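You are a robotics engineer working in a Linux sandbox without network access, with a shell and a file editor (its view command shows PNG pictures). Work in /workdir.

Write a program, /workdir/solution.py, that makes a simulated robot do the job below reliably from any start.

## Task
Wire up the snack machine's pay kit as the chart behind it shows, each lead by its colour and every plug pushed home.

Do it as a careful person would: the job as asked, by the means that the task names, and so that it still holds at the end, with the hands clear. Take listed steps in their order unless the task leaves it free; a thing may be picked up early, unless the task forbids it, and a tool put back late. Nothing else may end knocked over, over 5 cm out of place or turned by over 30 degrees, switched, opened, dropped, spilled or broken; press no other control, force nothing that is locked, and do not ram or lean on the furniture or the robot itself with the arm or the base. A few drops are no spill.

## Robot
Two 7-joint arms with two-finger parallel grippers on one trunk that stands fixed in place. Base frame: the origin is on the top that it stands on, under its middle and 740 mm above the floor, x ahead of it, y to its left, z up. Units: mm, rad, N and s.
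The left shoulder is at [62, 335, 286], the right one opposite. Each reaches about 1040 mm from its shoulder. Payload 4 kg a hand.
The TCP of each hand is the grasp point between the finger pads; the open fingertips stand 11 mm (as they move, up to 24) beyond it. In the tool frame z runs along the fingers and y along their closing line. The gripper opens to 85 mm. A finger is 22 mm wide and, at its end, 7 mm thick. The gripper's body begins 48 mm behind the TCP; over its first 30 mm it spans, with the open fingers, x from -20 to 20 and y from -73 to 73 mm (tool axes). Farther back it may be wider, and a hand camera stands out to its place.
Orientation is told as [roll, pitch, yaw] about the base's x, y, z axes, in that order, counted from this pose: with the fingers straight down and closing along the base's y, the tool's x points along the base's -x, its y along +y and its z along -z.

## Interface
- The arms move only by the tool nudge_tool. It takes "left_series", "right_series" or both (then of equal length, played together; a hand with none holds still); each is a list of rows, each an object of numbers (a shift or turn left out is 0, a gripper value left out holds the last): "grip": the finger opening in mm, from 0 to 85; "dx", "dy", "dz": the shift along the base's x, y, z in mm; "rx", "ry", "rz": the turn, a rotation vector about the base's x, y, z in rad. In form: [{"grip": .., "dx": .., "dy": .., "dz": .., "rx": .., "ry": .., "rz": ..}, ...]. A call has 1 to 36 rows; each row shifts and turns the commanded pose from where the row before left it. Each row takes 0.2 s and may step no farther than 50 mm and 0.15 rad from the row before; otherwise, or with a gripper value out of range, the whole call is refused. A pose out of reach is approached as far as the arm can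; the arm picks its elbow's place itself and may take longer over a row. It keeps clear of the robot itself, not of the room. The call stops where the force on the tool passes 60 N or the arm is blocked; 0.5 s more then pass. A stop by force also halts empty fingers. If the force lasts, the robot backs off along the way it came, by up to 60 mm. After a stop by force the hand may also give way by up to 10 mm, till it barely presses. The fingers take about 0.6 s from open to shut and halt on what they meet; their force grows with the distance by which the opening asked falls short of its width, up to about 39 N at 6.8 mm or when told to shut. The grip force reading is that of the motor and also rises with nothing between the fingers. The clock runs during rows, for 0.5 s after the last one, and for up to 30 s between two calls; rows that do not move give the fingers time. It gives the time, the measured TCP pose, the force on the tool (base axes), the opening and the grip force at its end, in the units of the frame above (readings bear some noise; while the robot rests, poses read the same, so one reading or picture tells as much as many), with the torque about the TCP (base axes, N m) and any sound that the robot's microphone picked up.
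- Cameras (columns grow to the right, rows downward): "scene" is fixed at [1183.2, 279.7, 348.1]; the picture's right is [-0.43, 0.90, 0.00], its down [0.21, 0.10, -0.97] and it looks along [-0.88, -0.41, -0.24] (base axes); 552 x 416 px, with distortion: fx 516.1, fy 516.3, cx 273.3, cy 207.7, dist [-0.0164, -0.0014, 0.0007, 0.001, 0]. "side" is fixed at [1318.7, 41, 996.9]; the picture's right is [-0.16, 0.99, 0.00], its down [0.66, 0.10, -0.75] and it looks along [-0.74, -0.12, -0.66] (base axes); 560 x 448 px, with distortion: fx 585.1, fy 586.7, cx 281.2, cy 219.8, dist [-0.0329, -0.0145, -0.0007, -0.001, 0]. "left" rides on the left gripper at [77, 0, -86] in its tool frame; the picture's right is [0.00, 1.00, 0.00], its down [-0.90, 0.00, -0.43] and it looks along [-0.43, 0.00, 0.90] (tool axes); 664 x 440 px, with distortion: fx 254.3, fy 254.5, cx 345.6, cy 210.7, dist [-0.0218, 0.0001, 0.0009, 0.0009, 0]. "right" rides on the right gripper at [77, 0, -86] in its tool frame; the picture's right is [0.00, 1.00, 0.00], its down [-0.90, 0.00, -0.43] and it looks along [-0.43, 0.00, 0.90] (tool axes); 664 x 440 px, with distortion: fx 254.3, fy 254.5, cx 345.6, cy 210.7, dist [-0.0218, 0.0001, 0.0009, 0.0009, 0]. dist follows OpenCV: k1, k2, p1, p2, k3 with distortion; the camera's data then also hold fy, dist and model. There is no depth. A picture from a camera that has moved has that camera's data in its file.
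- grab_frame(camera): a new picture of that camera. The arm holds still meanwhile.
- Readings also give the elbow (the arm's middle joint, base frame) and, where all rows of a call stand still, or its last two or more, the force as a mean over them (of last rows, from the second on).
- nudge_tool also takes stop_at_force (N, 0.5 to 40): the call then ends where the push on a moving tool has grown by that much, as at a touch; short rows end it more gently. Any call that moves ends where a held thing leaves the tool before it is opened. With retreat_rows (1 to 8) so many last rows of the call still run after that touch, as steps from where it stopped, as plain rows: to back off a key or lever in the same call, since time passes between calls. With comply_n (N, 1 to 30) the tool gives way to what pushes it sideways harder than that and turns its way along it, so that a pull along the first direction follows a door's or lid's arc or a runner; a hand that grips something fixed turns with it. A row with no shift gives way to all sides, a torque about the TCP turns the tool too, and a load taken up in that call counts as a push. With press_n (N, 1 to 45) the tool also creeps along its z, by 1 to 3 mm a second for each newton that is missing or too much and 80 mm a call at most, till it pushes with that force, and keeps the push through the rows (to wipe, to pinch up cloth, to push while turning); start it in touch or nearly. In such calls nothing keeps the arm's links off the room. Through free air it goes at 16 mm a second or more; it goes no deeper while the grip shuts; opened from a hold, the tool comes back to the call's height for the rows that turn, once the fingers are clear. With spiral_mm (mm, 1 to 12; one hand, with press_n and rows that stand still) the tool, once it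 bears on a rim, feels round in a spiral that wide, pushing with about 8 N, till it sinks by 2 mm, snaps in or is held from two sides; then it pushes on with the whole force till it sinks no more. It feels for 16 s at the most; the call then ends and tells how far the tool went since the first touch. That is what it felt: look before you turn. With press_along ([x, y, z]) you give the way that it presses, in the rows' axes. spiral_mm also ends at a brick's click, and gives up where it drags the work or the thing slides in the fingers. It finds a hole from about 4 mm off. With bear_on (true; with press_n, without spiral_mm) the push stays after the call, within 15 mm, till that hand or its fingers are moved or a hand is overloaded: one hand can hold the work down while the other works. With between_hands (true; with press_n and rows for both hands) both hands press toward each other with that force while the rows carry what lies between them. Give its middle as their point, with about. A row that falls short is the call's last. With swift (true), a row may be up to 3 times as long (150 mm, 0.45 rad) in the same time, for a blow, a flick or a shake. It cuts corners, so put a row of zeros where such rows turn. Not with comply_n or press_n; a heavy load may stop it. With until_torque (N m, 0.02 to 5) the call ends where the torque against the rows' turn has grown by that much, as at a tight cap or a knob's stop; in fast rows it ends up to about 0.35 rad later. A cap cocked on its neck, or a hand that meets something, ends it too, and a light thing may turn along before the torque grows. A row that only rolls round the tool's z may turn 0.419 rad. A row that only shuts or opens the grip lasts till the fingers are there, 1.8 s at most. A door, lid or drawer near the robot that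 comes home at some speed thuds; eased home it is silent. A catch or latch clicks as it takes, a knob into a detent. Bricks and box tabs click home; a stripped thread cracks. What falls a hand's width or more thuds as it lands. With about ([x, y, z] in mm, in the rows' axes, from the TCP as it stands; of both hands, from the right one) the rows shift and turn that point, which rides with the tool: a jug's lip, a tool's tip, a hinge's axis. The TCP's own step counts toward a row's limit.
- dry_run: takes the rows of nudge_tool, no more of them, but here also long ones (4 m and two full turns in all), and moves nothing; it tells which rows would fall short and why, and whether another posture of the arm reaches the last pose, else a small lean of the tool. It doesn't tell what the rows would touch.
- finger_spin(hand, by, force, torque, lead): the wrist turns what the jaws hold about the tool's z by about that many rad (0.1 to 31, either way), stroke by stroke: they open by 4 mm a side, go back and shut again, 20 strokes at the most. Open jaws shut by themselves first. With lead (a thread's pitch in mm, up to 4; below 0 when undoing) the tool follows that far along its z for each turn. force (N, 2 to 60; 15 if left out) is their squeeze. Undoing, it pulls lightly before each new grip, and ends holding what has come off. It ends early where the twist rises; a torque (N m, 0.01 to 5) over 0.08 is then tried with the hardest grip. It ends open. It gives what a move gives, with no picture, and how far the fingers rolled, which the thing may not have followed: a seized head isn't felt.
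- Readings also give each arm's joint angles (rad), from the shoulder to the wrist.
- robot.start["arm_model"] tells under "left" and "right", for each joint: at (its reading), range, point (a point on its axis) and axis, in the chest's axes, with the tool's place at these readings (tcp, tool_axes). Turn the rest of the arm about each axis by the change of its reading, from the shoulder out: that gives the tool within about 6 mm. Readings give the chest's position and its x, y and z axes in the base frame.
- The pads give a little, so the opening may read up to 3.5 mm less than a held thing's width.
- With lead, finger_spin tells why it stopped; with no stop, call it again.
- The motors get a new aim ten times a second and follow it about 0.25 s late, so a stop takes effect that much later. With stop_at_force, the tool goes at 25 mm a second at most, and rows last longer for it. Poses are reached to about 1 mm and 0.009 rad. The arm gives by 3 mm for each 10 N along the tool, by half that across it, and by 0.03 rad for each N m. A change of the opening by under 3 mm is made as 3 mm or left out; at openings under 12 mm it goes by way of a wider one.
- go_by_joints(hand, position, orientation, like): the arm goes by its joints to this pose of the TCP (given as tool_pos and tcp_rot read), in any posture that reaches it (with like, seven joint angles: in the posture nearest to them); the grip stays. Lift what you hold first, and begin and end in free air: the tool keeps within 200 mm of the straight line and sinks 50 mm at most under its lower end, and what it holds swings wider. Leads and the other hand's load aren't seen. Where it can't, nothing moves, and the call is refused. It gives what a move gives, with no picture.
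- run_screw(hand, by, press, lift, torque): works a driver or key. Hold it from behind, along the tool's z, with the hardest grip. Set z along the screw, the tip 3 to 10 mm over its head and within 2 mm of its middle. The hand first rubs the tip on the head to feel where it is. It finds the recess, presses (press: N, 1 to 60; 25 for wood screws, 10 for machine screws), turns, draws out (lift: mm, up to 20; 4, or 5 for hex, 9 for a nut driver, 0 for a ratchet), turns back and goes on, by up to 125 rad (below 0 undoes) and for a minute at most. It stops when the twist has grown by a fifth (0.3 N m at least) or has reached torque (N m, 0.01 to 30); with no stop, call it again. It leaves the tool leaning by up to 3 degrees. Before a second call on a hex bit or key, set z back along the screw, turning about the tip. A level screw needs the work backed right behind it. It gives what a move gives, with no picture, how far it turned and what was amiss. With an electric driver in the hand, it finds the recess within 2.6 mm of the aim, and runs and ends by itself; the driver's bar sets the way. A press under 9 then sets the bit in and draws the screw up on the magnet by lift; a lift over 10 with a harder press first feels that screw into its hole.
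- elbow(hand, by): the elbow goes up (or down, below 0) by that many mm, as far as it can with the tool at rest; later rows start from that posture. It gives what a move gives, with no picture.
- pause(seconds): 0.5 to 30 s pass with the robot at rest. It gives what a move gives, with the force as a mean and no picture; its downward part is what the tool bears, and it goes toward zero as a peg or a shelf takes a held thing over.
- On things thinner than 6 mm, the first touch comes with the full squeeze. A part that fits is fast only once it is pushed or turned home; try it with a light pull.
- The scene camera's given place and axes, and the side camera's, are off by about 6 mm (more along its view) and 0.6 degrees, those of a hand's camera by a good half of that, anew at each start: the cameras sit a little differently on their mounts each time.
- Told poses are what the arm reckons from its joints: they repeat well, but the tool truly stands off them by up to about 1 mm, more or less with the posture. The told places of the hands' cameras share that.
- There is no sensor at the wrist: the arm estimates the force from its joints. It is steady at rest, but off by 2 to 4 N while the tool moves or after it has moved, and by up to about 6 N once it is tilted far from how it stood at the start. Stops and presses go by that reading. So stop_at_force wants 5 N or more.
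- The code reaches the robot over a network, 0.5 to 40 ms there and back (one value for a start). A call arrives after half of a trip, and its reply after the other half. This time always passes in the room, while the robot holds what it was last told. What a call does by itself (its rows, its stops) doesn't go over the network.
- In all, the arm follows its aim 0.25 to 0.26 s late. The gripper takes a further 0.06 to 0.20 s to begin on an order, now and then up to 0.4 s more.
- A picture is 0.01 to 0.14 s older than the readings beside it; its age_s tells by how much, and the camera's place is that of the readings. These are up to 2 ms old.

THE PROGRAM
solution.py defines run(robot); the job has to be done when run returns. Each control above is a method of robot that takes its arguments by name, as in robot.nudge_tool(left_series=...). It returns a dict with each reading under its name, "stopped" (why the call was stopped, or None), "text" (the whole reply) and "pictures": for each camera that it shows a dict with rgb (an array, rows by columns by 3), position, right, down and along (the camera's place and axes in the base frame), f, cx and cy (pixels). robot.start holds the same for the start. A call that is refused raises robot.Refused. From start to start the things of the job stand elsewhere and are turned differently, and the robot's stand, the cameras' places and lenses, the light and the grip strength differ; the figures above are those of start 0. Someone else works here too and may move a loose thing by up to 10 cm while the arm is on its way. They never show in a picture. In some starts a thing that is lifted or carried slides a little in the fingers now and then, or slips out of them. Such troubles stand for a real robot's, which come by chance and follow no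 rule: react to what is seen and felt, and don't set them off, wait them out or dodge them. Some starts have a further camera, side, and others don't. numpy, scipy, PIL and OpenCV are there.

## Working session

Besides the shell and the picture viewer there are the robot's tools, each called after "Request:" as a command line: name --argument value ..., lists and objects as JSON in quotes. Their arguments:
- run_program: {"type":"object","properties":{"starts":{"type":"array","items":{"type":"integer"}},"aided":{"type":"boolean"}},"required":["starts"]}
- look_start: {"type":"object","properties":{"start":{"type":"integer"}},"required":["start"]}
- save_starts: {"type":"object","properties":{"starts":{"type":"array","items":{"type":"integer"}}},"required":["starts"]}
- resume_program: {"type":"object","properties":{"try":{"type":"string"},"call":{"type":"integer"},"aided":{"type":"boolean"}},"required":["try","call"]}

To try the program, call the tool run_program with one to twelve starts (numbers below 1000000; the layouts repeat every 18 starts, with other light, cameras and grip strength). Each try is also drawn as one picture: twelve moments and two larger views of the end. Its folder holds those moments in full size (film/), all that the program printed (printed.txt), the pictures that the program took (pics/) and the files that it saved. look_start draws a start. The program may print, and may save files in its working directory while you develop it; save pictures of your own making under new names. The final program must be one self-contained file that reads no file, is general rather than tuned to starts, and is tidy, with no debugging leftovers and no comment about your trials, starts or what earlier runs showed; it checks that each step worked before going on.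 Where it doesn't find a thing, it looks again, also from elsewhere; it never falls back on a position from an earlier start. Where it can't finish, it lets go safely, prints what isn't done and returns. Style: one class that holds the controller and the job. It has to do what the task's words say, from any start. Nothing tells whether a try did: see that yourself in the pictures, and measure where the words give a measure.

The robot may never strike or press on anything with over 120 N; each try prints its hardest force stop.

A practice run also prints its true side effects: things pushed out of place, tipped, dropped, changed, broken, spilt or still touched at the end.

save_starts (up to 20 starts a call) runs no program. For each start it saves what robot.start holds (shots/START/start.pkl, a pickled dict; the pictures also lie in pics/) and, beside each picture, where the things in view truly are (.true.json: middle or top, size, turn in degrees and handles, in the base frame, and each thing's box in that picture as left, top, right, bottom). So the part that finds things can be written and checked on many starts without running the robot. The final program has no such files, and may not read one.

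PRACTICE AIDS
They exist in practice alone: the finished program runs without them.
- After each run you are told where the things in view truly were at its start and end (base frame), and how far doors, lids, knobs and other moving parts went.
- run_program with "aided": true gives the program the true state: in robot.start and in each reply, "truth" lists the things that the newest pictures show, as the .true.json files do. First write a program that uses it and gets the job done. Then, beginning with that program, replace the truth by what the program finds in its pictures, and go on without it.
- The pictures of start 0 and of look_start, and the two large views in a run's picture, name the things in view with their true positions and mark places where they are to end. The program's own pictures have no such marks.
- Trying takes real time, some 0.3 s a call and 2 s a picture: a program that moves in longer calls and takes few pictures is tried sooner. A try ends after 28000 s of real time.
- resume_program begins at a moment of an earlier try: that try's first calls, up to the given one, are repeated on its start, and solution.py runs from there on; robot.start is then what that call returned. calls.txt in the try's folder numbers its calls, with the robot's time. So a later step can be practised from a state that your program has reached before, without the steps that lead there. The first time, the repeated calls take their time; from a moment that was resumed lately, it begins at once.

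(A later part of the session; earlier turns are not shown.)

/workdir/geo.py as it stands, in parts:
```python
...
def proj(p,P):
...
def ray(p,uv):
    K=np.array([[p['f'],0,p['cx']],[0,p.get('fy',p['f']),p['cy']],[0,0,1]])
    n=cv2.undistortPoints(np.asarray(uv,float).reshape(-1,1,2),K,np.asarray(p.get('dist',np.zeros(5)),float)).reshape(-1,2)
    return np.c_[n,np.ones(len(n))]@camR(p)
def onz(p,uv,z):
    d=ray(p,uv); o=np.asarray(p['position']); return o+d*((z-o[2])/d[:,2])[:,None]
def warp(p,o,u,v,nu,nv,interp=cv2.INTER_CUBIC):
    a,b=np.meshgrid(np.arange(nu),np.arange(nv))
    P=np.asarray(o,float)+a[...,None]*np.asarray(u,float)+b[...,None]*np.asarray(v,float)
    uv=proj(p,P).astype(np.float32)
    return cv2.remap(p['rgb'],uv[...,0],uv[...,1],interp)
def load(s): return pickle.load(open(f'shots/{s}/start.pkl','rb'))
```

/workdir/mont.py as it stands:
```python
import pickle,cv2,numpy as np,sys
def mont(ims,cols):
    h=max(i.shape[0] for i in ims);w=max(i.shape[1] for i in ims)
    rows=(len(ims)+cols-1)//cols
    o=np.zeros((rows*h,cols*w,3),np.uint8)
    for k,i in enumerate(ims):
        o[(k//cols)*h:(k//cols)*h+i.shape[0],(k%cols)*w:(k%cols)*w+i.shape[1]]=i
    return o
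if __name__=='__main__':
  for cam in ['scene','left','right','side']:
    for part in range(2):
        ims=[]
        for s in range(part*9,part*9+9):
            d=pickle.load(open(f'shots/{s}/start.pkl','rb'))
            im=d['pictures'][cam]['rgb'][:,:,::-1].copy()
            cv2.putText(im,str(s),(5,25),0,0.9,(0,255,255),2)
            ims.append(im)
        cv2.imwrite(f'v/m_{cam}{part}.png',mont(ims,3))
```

```bash
cd /workdir; ls runs/002_start0 runs/002_start0/pics; head -c 5000 runs/002_start0/printed.txt
```

```text
runs/002_start0:
calls.txt
film
film.png
pics
printed.txt
shots.pkl
solution.py

runs/002_start0/pics:
000_left.json
000_left.png
000_right.json
000_right.png
000_scene.json
000_scene.png
000_side.json
000_side.png
005_left.json
005_left.png
006_scene.json
006_scene.png
007_side.json
007_side.png
009_left.json
009_left.png
012_left.json
012_left.png
013_scene.json
013_scene.png
014_side.json
014_side.png
018_left.json
018_left.png
023_left.json
023_left.png
027_left.json
027_left.png
032_left.json
032_left.png
037_left.json
037_left.png
041_left.json
041_left.png
043_scene.json
043_scene.png
044_side.json
044_side.png
move right [ 400 -560  350] err [-0.5 -0.4 -0.1] [-0.002  0.001 -0.   ] None [-1.415, 0.689, -1.595, 1.422, 0.693, 1.698, 3.063] [89.1, -591.1, 615.1] [-0.1, 0.8, 1.8] [] 0.8
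time: 2.4
left_tool_pos: [453.8, 76.8, 338.8]
left_tcp_rot: [0.0, 0.0, 0.0]
left_contact_force: [0.0, 0.2, 0.3]
left_moment: [-0.08, 0.0, 0.0]
left_gripper_width: 85.1
left_finger_force: 0.0
left_joint angles: [0.353, 0.401, -0.346, 1.276, 0.134, 1.487, 2.459]
left_elbow: [213.9, 278.9, 674.1]
right_tool_pos: [399.5, -560.4, 349.9]
right_tcp_rot: [0.004, -0.003, 0.0]
right_contact_force: [-0.1, 0.8, 1.8]
right_moment: [0.01, 0.18, -0.01]
right_gripper_width: 85.1
right_finger_force: 0.0
right_joint angles: [-1.415, 0.689, -1.595, 1.422, 0.693, 1.698, 3.063]
right_elbow: [89.1, -591.1, 615.1]
right joints allow a turn about the tool's z of: [6.283, -0.175]
chest position: [0.1, -0.1, 285.9]
chest axes: [[1.0, -0.0001, 0.0], [0.0001, 1.0, 0.0], [0.0, 0.0, 1.0]]
move left [402.1 -65.1 300. ] err [ 0.7 -0.3 -0.6] [ 0.002 -0.001 -0.002] None [0.763, 0.534, -0.164, 1.169, 0.082, 1.442, 1.178] [218.0, 186.1, 647.9] [1.3, 0.3, 2.1] [] 0.9
move left [402.1 -65.1 300. ] err [-0.6  0.1  1.1] [-0.001 -0.002  0.002] None [0.93, 0.524, 0.138, 1.176, -0.07, 1.449, -0.016] [190.1, 164.0, 650.0] [-0.9, 0.4, 2.1] [] 0.9
taken ['stopped', 'text', 'taken', 'pictures']
move left [416.2 -79.2 200. ] err [-4.9  8.  46. ] [ 0.149  0.154 -0.004] stopped in row 5 (left hand): the arm was blocked (upper arm on something outside); the commanded pose is now the measured one [0.799, 0.846, -0.113, 0.808, 0.058, 1.798, -0.103] [283.1, 108.0, 564.9] [-0.6, 1.6, 2.2] [] 0.7
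move left [345.5  -8.5 170. ] err [ 0.2  0.3 -0.4] [-0.005  0.001 -0.003] None [0.787, 0.843, -0.124, 1.159, 0.04, 1.669, -0.12] [285.0, 112.2, 566.1] [-1.6, -0.6, 1.7] [] 0.5
move left [327.8   9.2  60. ] err [ 15.6 -14.4  84. ] [ 0.008  0.02  -0.002] stopped in row 3 (left hand): the arm was blocked (upper arm on something outside); the commanded pose is now the measured one [0.787, 0.846, -0.122, 1.232, 0.047, 1.571, -0.124] [285.9, 110.9, 564.9] [-1.2, 0.7, 2.4] [] 0.4
move left [345.5  -8.5 170. ] err [ 0.3  0.8 -0.9] [ 0.    -0.002 -0.003] None [0.782, 0.841, -0.127, 1.166, 0.038, 1.663, -0.117] [286.1, 112.9, 567.0] [-0.9, 1.6, 1.1] [] 0.3
move left [310.1 -43.9 170. ] err [3.  1.2 5.9] [ 0.005  0.01  -0.005] None [0.859, 0.841, -0.14, 1.136, 0.009, 1.676, -0.201] [269.1, 96.2, 567.0] [-0.3, 2.4, 0.7] [] 0.3
move left [292.5 -26.2  60. ] err [ 19.9 -16.4 107.8] [ 0.01   0.016 -0.006] stopped in row 2 (left hand): the arm was blocked (upper arm on something outside); the commanded pose is now the measured one [0.859, 0.84, -0.14, 1.161, 0.01, 1.642, -0.202] [268.0, 96.9, 566.9] [-0.7, 0.9, 1.7] [] 0.3
move left [310.1 -43.9 170. ] err [3.4 0.4 5.3] [ 0.008  0.011 -0.003] None [0.859, 0.841, -0.14, 1.138, 0.01, 1.67, -0.199] [268.8, 96.9, 567.0] [-0.3, 2.0, 1.0] [] 0.3
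move left [380.9  26.9 170. ] err [-3.2  0.1 -6.1] [-0.01  -0.012  0.   ] None [0.71, 0.85, -0.115, 1.169, 0.073, 1.665, -0.037] [303.0, 128.1, 563.9] [-1.5, -0.9, 1.2] [] 0.5
move left [363.2  44.5  60. ] err [ 11.5 -13.6  72.5] [0.007 0.011 0.005] stopped in row 3 (left hand): the arm was blocked (upper arm on something outside); the commanded pose is now the measured one [0.709, 0.855, -0.115, 1.258, 0.082, 1.546, -0.04] [304.2, 127.9, 563.0] [-0.4, -1.2, 2.2] [] 0.5
move left [380.9  26.9 170. ] err [ 0.1  0.4 -1.3] [ 0.003 -0.001 -0.003] None [0.703, 0.834, -0.115, 1.175, 0.073, 1.658, -0.035] [301.1, 133.1, 569.0] [0.1, 0.1, 1.2] [] 0.3
move left [465.7 111.7 170. ] err [-0.4 -0.  -0.6] [-0.005 -0.007  0.004] None [0.531, 0.874, -0.08, 1.091, 0.157, 1.703, 0.173] [341.0, 171.8, 556.1] [-0.5, 0.2, 1.8] [] 0.4
move left [448.  129.4  60. ] err [ 10.1 -11.4  55.3] [ 0.013  0.022 -0.   ] stopped in row 4 (left hand): the arm was blocked (upper arm on something outside); the commanded pose is now the measured one [0.524, 0.89, -0.079, 1.232, 0.161, 1.513, 0.145] [346.0, 171.1, 551.0] [0.5, 1.0, 1.8] [] 0.4
move left [465.7 111.7 170. ] err [-0.5  0.4 -0.5] [0. 0. 0.] None [0.529, 0.867, -0.08, 1.101, 0.157, 1.691, 0.168] [340.0, 173.1, 558.1] [-0.6, 1.8, 1.9] [] 0.4
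move left [543.5 189.5 170. ] err [-10.1 -11.8   5.4] [0.005 0.007 0.001] stopped in row 4 (left hand): the arm was blocked (upper arm on something outside); the commanded pose is now the measured one [0.398, 0.93, -0.052, 0.942, 0.215, 1.758, 0.333] [373.1, 204.1, 538.0] [-1.6, -0.9, 1.3] [] 0.6
move left [525.8 207.2  60. ] err [  2.3 -17.6  95.7] [0.01  0.025 0.006] stopped in row 3 (left hand): the arm was blocked (upper arm on something outside); the commanded pose is now the measured one [0.386, 0.906, -0.051, 1.054, 0.222, 1.651, 0.328] [369.0, 210.9, 546.0] [0.6, 0.8, 0.7] [] 0.5
move left [543.5 189.5 170. ] err [ 0.3 -0.3  5. ] [ 0.007  0.013 -0.001] None [0.379, 0.939, -0.045, 0.922, 0.222, 1.758, 0.358] [377.0, 210.0, 534.1] [-0.4, 0.1, 1.2] [] 0.3
move 
```

View /workdir/runs/002_start0/film.png

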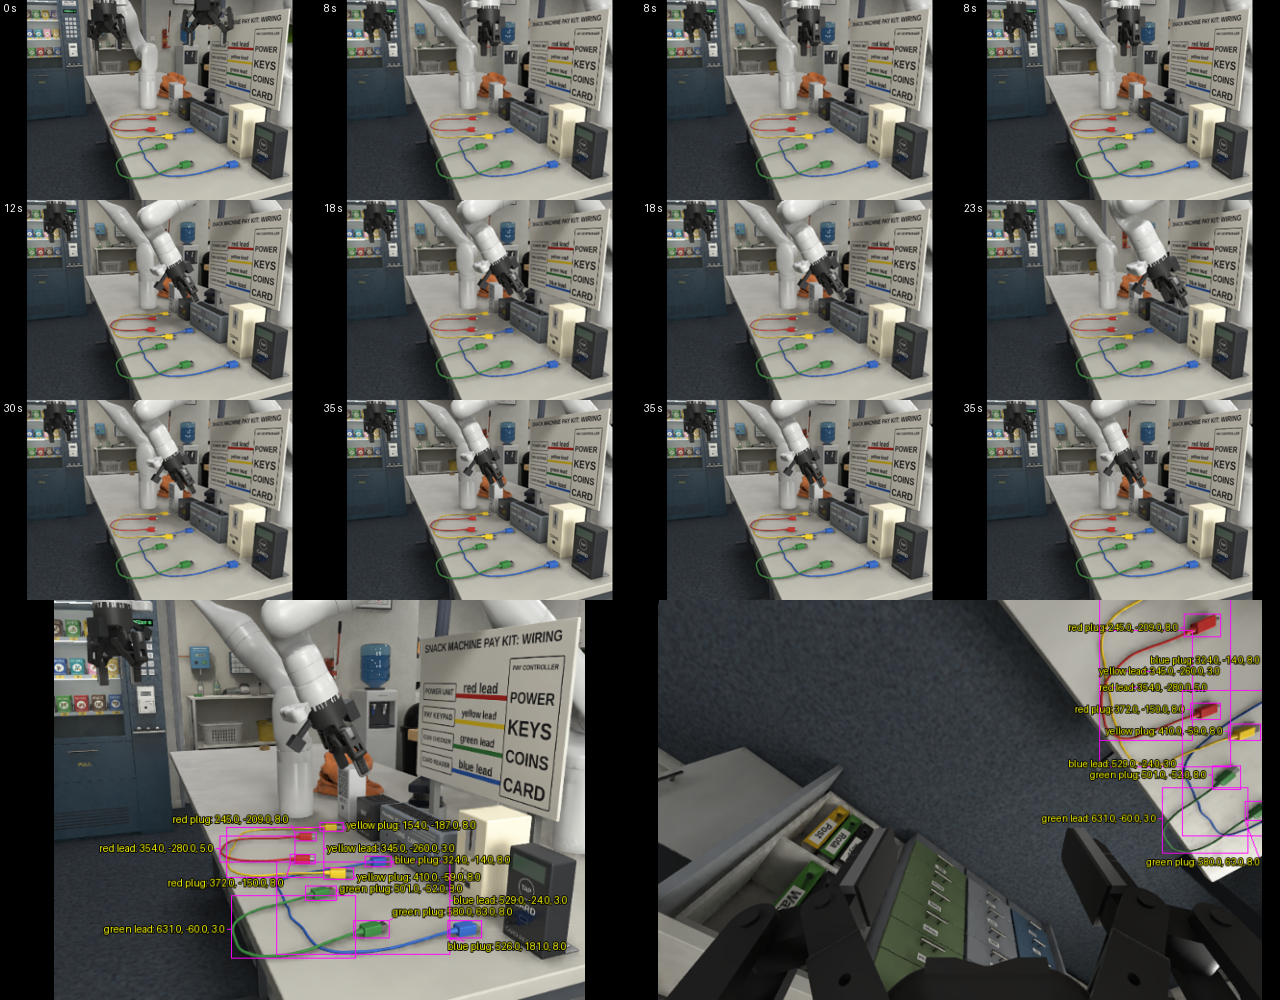

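```bash
cd /workdir; python3 -c "
from geo import *
from mont import mont
S=pickle.load(open('runs/002_start0/shots.pkl','rb'))
print([(i,p['cam'],p['tag']) for i,p in enumerate(S)])
ims=[S[i]['rgb'][:,:,::-1] for i in (0,4,8,9,10,12)]
cv2.imwrite('v/a.png',mont(ims,2))
cv2.imwrite('v/b.png',mont([cv2.resize(S[i]['rgb'][:,:,::-1],None,fx=1.6,fy=1.6,interpolation=cv2.INTER_CUBIC) for i in (1,2)],2))
"
```

```text
[(0, 'left', 'high'), (1, 'scene', ''), (2, 'side', ''), (3, 'left', 'mid'), (4, 'left', 'face0'), (5, 'scene', ''), (6, 'side', ''), (7, 'left', 'face-50'), (8, 'left', 'face50'), (9, 'left', 'face170'), (10, 'left', 'face280'), (11, 'left', 'face-170'), (12, 'left', 'face-270'), (13, 'scene', ''), (14, 'side', '')]
```

View /workdir/v/a.png

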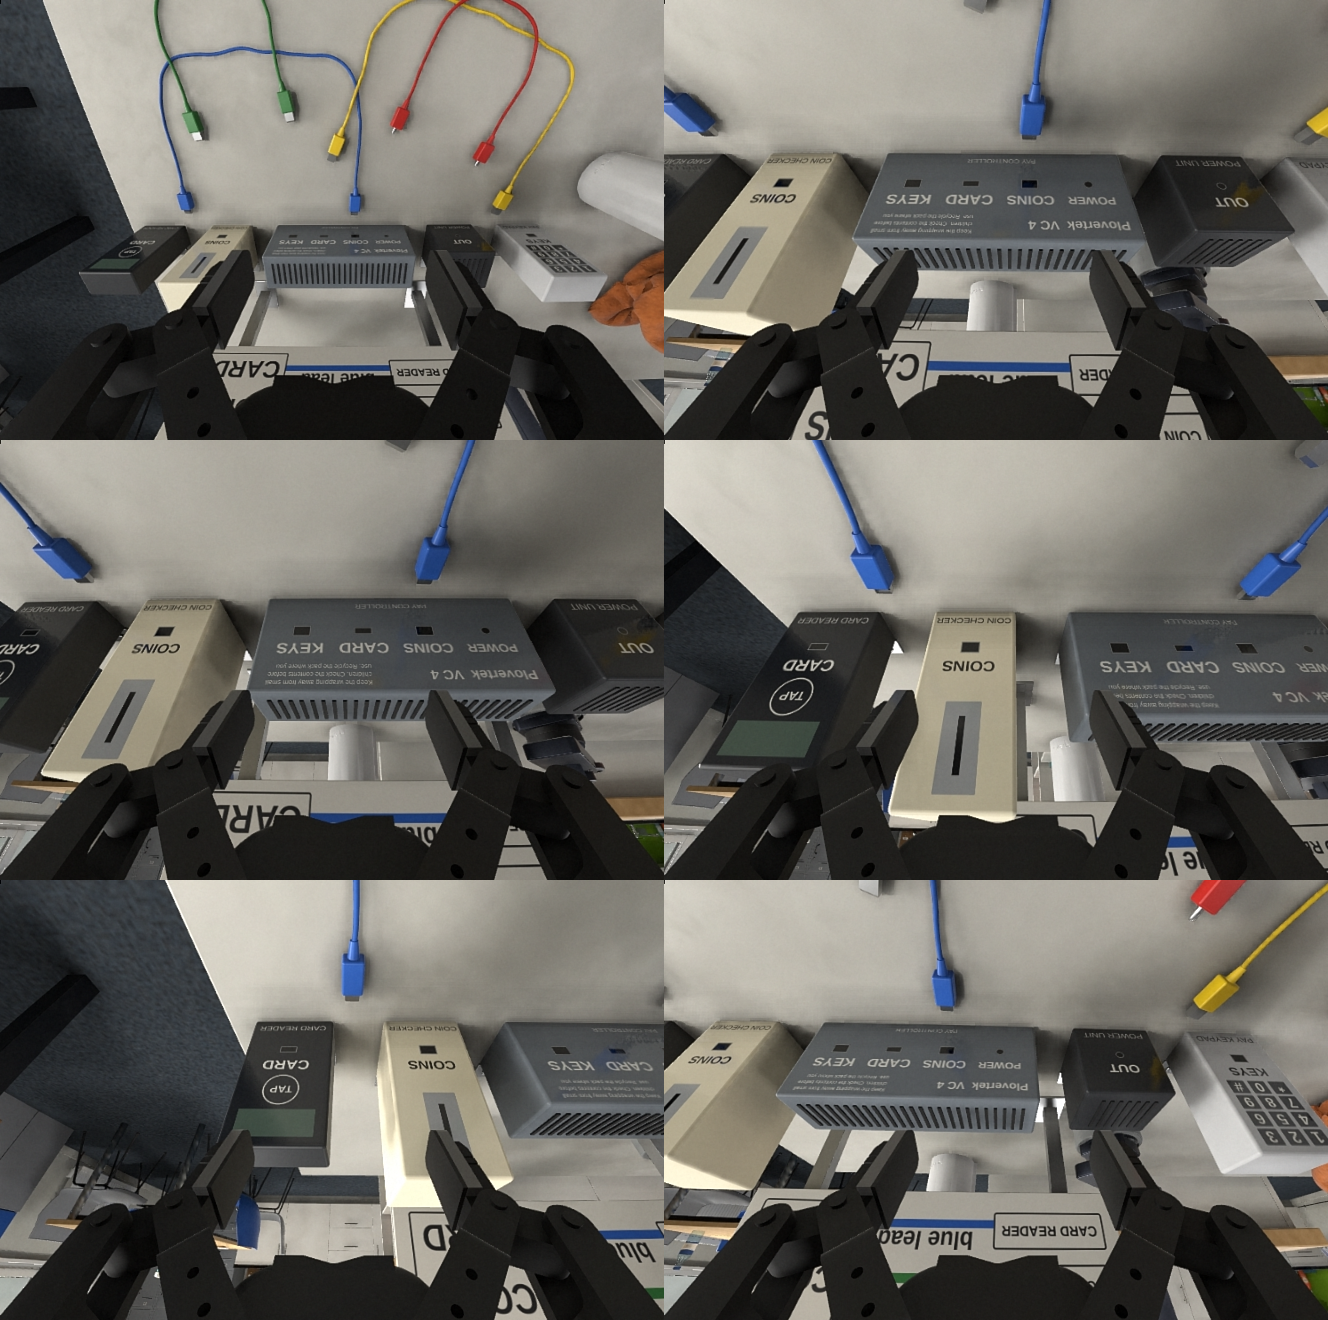

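View /workdir/v/b.png

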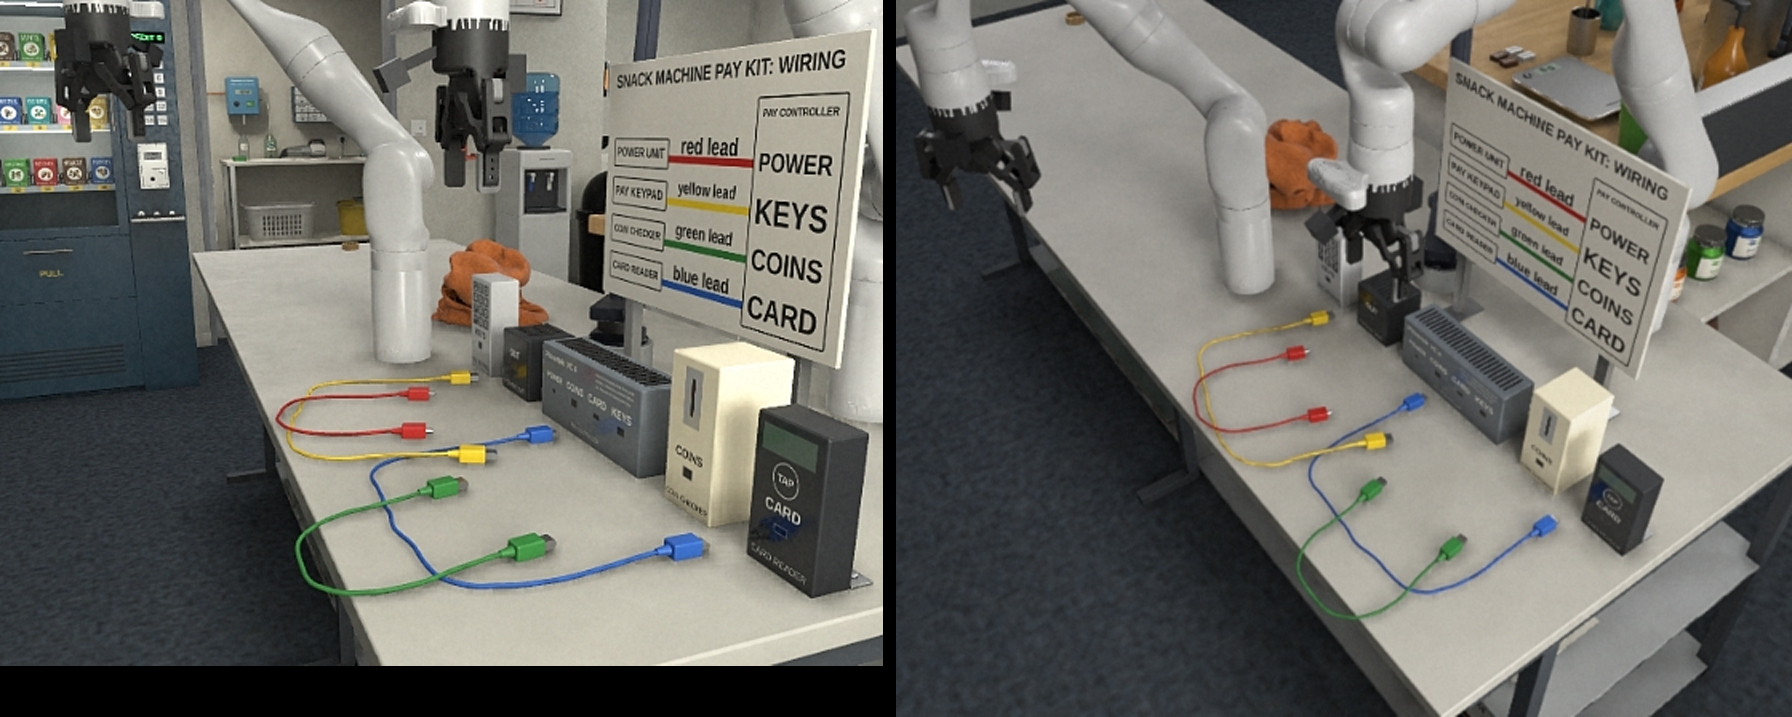

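```bash
cd /workdir; cat >> geo.py <<'E'
def tri(obs):
    A=np.zeros((3,3));b=np.zeros(3)
    for p,uv in obs:
        d=ray(p,[uv])[0];d/=np.linalg.norm(d);M=np.eye(3)-np.outer(d,d);A+=M;b+=M@p['position']
    return np.linalg.solve(A,b)
E
python3 -c "
from geo import *
from mont import mont
np.set_printoptions(precision=1,suppress=True)
S=pickle.load(open('runs/002_start0/shots.pkl','rb'))
f=lambda a:(np.array(a)+.5)/1.6-.5
u=np.array([1,1,0])/2**.5;n=np.array([1,-1,0])/2**.5;o=np.array([296,41,0.])
K=lambda P:np.array([(P-o)@u,(P-o)@n,P[2]])
for nm,a,b in [('TL',(608,62),(1450,58)),('TR',(871,30),(1690,187)),('BR',(836,367),(1635,379)),('BL',(603,291),(1432,243)),('coinTFR',(720,364),(1571,406)),('coinTBR',(793,358),(1613,388)),('cardTFR',(830,440),(1642,478))]:
    P=tri([(S[1],f(a)),(S[2],f((b[0]-896,b[1])))]);print(nm,P,K(P))
# sockets
for nm,ob in [('keys',[(4,(912-664,183)),(8,(302,631-440)),(9,(1119-664,648-440)),(10,(560,1050-880))]),('power',[(4,(1088-664,184)),(8,(485,630-440)),(12,(1000-664,1052-880))]),('coin',[(4,(783-664,182)),(8,(163,632-440)),(9,(976-664,647-440)),(10,(428,1049-880))]),('card',[(8,(30,632-440)),(9,(817-664,646-440)),(10,(289,1049-880))]),('out',[(4,(1221-664,186)),(8,(623,630-440)),(12,(1120-664,1055-880))])]:
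    P=tri([(S[i],uv) for i,uv in ob]);print(nm,P,K(P))
"
```

```text
TL [ 59.1  -6.8 437.3] [-201.3 -133.7  437.3]
TR [347.8 291.9 432.9] [ 214.  -140.8  432.9]
BR [343.4 292.8 129.8] [ 211.6 -144.5  129.8]
BL [ 61.2  -6.2 128.5] [-199.4 -132.6  128.5]
coinTFR [423.4 199.4 142.4] [202.1 -21.9 142.4]
coinTBR [382.2 256.9 144.3] [213.6 -91.7 144.3]
cardTFR [507.4 291.9 113.4] [326.9 -28.  113.4]
keys [364.5  92.4  37.1] [84.8 12.1 37.1]
power [257.9 -13.7  36.4] [-65.6  11.8  36.4]
coin [445.  171.7  37.9] [197.8  12.9  37.9]
card [530.1 258.6  36.7] [319.4  11.7  36.7]
out [177.6 -95.8  37.3] [-180.4   13.    37.3]
```

```bash
cd /workdir; python3 -c "
from geo import *
from mont import mont
S=pickle.load(open('runs/002_start0/shots.pkl','rb'))
u=np.array([1,1,0])/2**.5;n=np.array([1,-1,0])/2**.5;o=np.array([296,41,0.])+12.2*n+9.6*u;up=np.array([0,0,1.])
ims=[]
for i in (12,4,10):
    im=warp(S[i],o-380*u+160*up,u/2,-up/2,1520,340)[:,:,::-1].copy()
    for a in range(-350,380,50): cv2.line(im,((a+380)*2,325),((a+380)*2,340),(0,255,255),1);cv2.putText(im,str(a),((a+380)*2+2,337),0,0.4,(0,255,255),1)
    for z in range(0,160,20): cv2.line(im,(0,(160-z)*2),(15,(160-z)*2),(0,255,255),1);cv2.putText(im,str(z),(17,(160-z)*2),0,0.4,(0,255,255),1)
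    ims.append(im)
cv2.imwrite('v/a.png',mont(ims,1))
"
```

```text
(no output)
```

View /workdir/v/a.png

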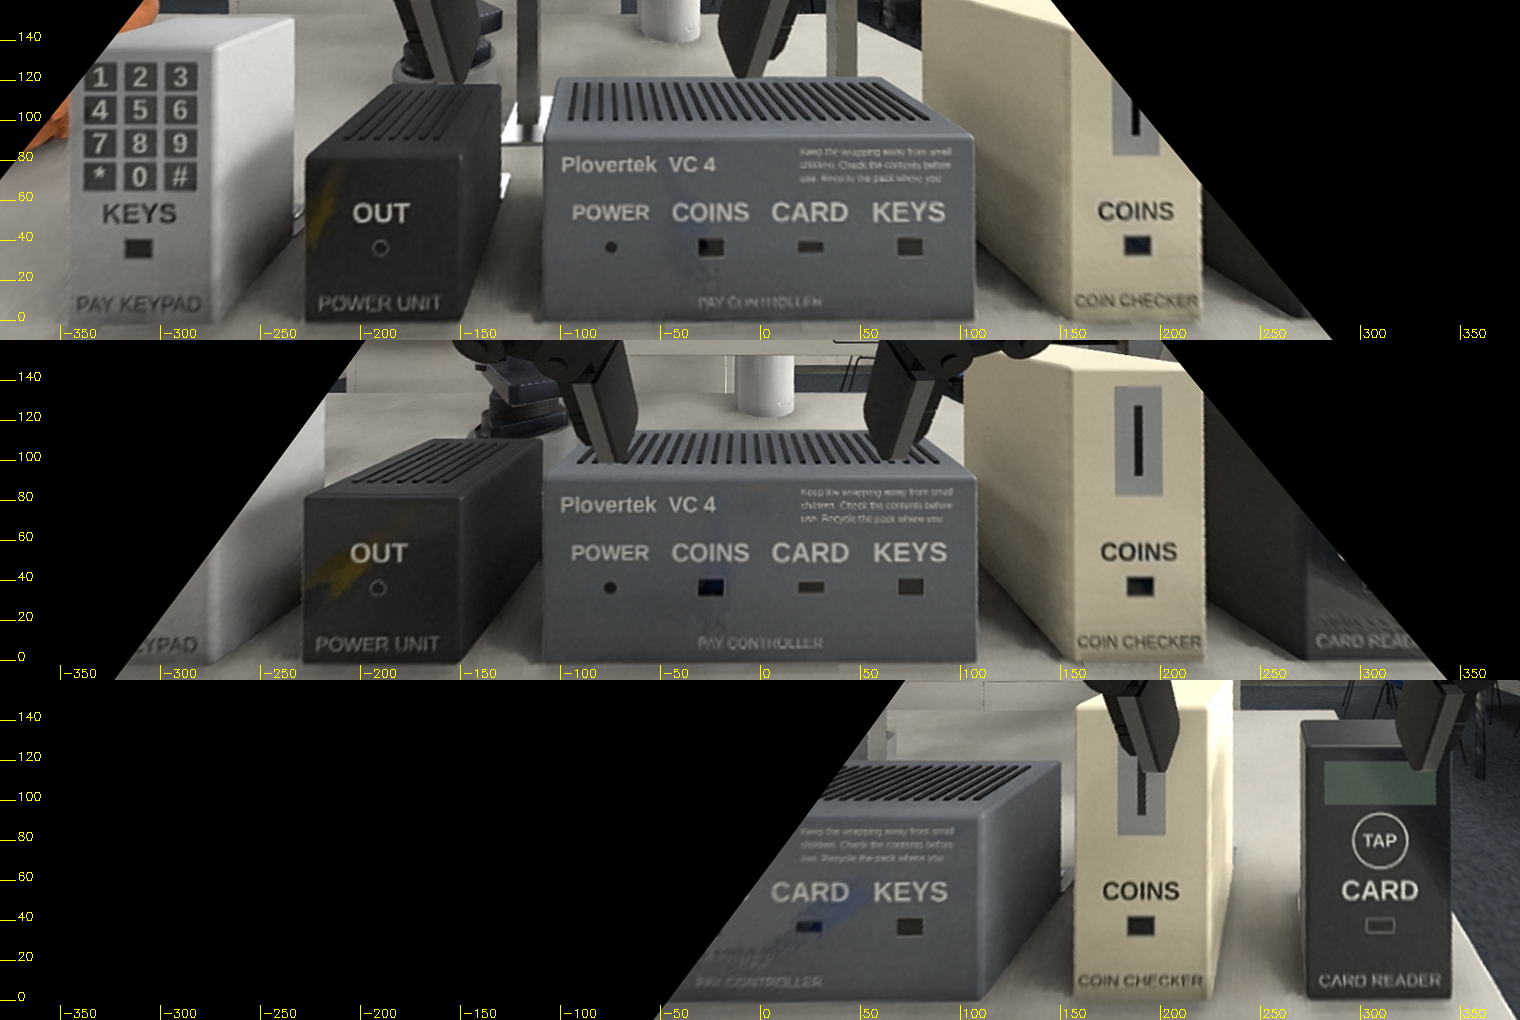

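```bash
cd /workdir
python3 -c "
from geo import *
from mont import mont
S=pickle.load(open('runs/002_start0/shots.pkl','rb'))
u=np.array([1,1,0])/2**.5;n=np.array([1,-1,0])/2**.5;o=np.array([296,41,0.])+12.2*n+9.6*u;up=np.array([0,0,1.])
np.set_printoptions(precision=1,suppress=True)
K=lambda P:np.stack([(P-o)@u,(P-o)@n,P[...,2]],-1)
for nm,i,z,uv in [('ctl',12,92,[(790-664,1131-880),(1038-664,1131-880)]),('pow',12,82,[(1080-664,1130-880),(1160-664,1130-880)]),('key',12,135,[(1236-664,1174-880)]),('card',10,127,[(328,1166-880)]),('coin',10,147,[(385,1205-880)]),('coin',0,147,[(160,305)]),('key',0,135,[(542,301),(600,301),(541,284)])]:
    print(nm,K(onz(S[i],uv,z)))
ims=[]
for i in (1,2,12):
    im=warp(S[i],o-150*n-260*u+480*up,u,-up,520,400)[:,:,::-1].copy()
    for a in range(-250,260,50): cv2.line(im,((a+260),385),((a+260),400),(0,255,255),1);cv2.putText(im,str(a),((a+260)+2,397),0,0.4,(0,255,255),1)
    for z in range(100,480,20): cv2.line(im,(0,(480-z)),(15,(480-z)),(0,255,255),1);cv2.putText(im,str(z),(17,(480-z)),0,0.4,(0,255,255),1)
    ims.append(im)
cv2.imwrite('v/a.png',mont(ims,3))
"
```

```text
ctl [[ 135.5  -63.5   92. ]
 [-114.1  -53.    92. ]]
pow [[-161.5  -67.9   82. ]
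 [-247.4  -65.1   82. ]]
key [[-290.9  -48.2  135. ]]
card [[273.3 -35.8 127. ]]
coin [[226.9 -72.1 147. ]]
coin [[229.7 -34.8 147. ]]
key [[-274.4  -40.7  135. ]
 [-356.2  -42.2  135. ]
 [-262.9  -11.2  135. ]]
```

View /workdir/v/a.png

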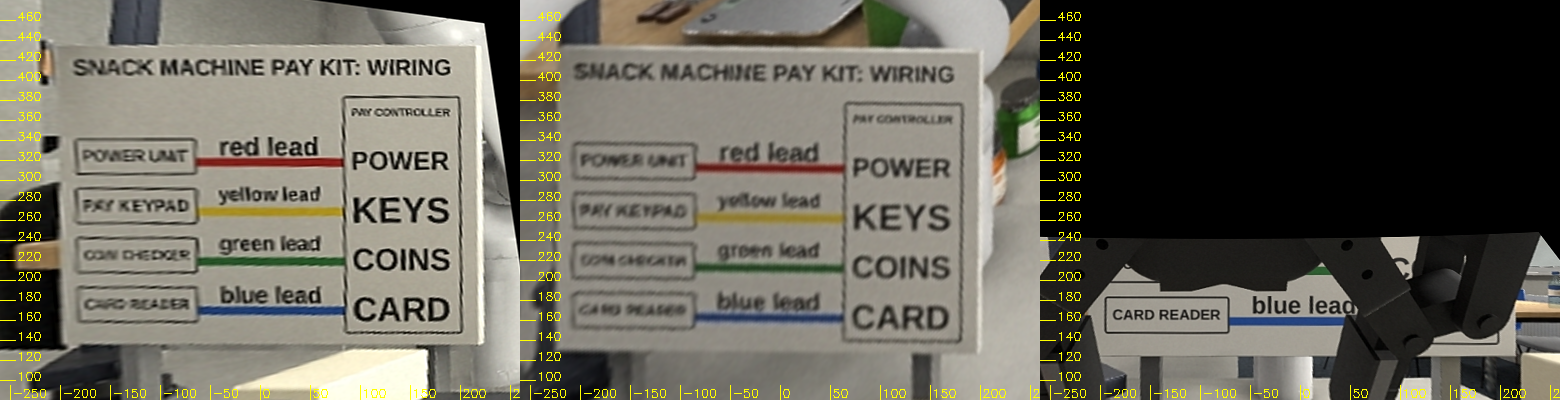

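```bash
cd /workdir; cat > kitfind.py <<'E'
from geo import *
import time
BOXES=[(-345,-275,45,135,(.75,.75,.76)),(-229,-151,66,82,(.2,.2,.2)),(-108,108,60,92,(.38,.42,.46)),(157,223,75,147,(.9,.85,.7)),(272,347,36,127,(.18,.18,.18))]
def model():
    P=[];C=[]
    def add(us,ns,zs,c):
        for a in np.atleast_1d(us):
            for b in np.atleast_1d(ns):
                for z in np.atleast_1d(zs): P.append((a,b,z));C.append(c)
    T=(.78,.77,.74)
    for u0,u1,d,h,c in BOXES:
        us=np.linspace(u0+7,u1-7,max(4,int((u1-u0)/25)))
        add(us,0,np.linspace(7,h-7,4),c)
        add(us,[-8,-d+8],h,c)
        add(us,[14,40],0,T)
    us=np.linspace(-62,62,7)
    for z in (161,211,260,310):
        add(us,-147,z-17,T)
    for z,c in zip((310,260,211,161),[(.7,.15,.12),(.85,.72,.15),(.15,.5,.2),(.15,.3,.7)]):
        add(us,-147,z,c)
    add(np.linspace(-200,200,9),-147,[135,420],T)
    return np.array(P,float),np.array(C)
MP,MC=model()
def feats(c):
    c=np.asarray(c,np.float32);s=c.sum(-1)+0.1
    return np.stack([np.log(s)*0.5,2*(c[...,0]-c[...,1])/s*2,2*(c[...,0]+c[...,1]-2*c[...,2])/s],-1)
def place(poses,P):
    a=poses[:,2:3];c,s=np.cos(a),np.sin(a)
    return np.stack([poses[:,:1]+P[:,0]*c+P[:,1]*s,poses[:,1:2]+P[:,0]*s-P[:,1]*c,P[:,2]+0*c],-1)
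def score(p,F,poses):
    uv=proj(p,place(poses,MP)).astype(np.float32)
    h,w=F.shape[:2]
    ok=((uv[...,0]>0)&(uv[...,0]<w-1)&(uv[...,1]>0)&(uv[...,1]<h-1))[...,None]
    v=cv2.remap(F,uv[...,0],uv[...,1],cv2.INTER_LINEAR)
    m=feats(MC)[None];k=ok.sum(1,keepdims=True)+1e-6
    a=(v-(v*ok).sum(1,keepdims=True)/k)*ok;b=(m-(m*ok).sum(1,keepdims=True)/k)*ok
    sc=(a*b).sum((1,2))/np.sqrt((a*a).sum((1,2))*(b*b).sum((1,2))+1e-9)*np.sqrt(k[:,0,0]/len(MP))
    front=(p['position'][0]-poses[:,0])*np.sin(poses[:,2])-(p['position'][1]-poses[:,1])*np.cos(poses[:,2])>0
    return sc*front
def grid(xs,ys,ts): return np.stack(np.meshgrid(xs,ys,ts),-1).reshape(-1,3)
def find(pics):
    def total(poses,blur):
        s=0
        for p in pics:
            F=cv2.GaussianBlur(feats(p['rgb']/255.),(0,0),blur)
            s=s+np.concatenate([score(p,F,poses[i:i+4000]) for i in range(0,len(poses),4000)])
        return s/len(pics)
    G=grid(np.arange(100,701,25),np.arange(-300,401,25),np.radians(np.arange(0,360,7.5)))
    s=total(G,4);best=G[np.argsort(-s)[:8]]
    for st,bl in ((10,2.5),(4,1.5),(1.5,1)):
        r=np.arange(-2,3)
        G=(best[:,None]+grid(r*st,r*st,r*st/250)).reshape(-1,3);s=total(G,bl)
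        best=G.reshape(len(best),-1,3)[np.arange(len(best)),s.reshape(len(best),-1).argmax(1)]
    i=s.argmax();return G[i],s[i]
if __name__=='__main__':
    from mont import mont
    ims=[];out={}
    for s in range(18):
        d=load(s);t=time.time()
        a,sa=find([d['pictures']['scene']]);b,sb=find([d['pictures']['side']])
        print(s,np.round([a[0],a[1],np.degrees(a[2]),sa],2),np.round([b[0],b[1],np.degrees(b[2]),sb],2),round(time.time()-t,1))
        out[s]=(a+b)/2
        u=np.array([np.cos(b[2]),np.sin(b[2]),0]);o=np.array([b[0],b[1],0]);up=np.array([0,0,1.])
        im=warp(d['pictures']['side'],o-370*u+150*up,u,-up,740,160)[:,:,::-1].copy()
        for k in (-310,-190,-75,-25,25,75,190,310): cv2.line(im,(k+370,125),(k+370,135),(0,255,255),1)
        cv2.putText(im,str(s),(5,25),0,0.7,(0,255,255),2);ims.append(im)
    cv2.imwrite('v/a.png',mont(ims,2));pickle.dump(out,open('kits.pkl','wb'))
E
python3 kitfind.py
```

```text
0 [263.5   47.5   45.92   0.74] [301.    37.5   42.94   0.59] 2.8
1 [317.5   34.    45.     0.85] [307.    56.    44.31   0.83] 2.6
2 [311.5   51.5   44.26   0.8 ] [303.5   52.5   44.43   0.91] 2.7
3 [276.    33.5   44.6    0.83] [311.5   29.5   45.11   0.84] 2.6
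4 [242.    34.5   46.38   0.62] [306.    40.    44.6    0.83] 2.8
5 [444.   173.5   45.34   0.76] [438.   161.5   45.34   0.78] 2.8
6 [472.5  177.5   44.43   0.91] [456.   183.5   45.92   0.72] 2.7
7 [445.   162.5   44.89   0.91] [449.   172.5   44.89   0.74] 2.9
8 [463.5  173.5   44.6    0.94] [455.   184.    45.57   0.84] 2.7
9 [332.5   38.5   44.66   0.76] [311.5   32.5   45.     0.82] 2.8
10 [302.5   48.5   45.92   0.7 ] [ 6.950e+02  2.425e+02 -3.440e+00  5.000e-01] 2.9
11 [303.    29.    45.92   0.89] [ 304.5  -322.5    39.84    0.44] 3.0
12 [307.5   53.5   46.31   0.87] [311.    42.5   43.74   0.83] 3.1
13 [360.5   42.    43.05   0.59] [314.5   31.    45.8    0.64] 3.0
14 [291.5   40.    45.92   0.74] [323.5  18.5  48.6   0.9] 3.0
15 [443.5  177.5   43.92   0.76] [432.5  178.    45.23   0.91] 2.9
16 [447.5  186.5   45.34   0.9 ] [466.5  182.5   45.     0.79] 2.9
17 [361.   159.    46.66   0.57] [161.5  188.5   99.45   0.38] 3.0
```

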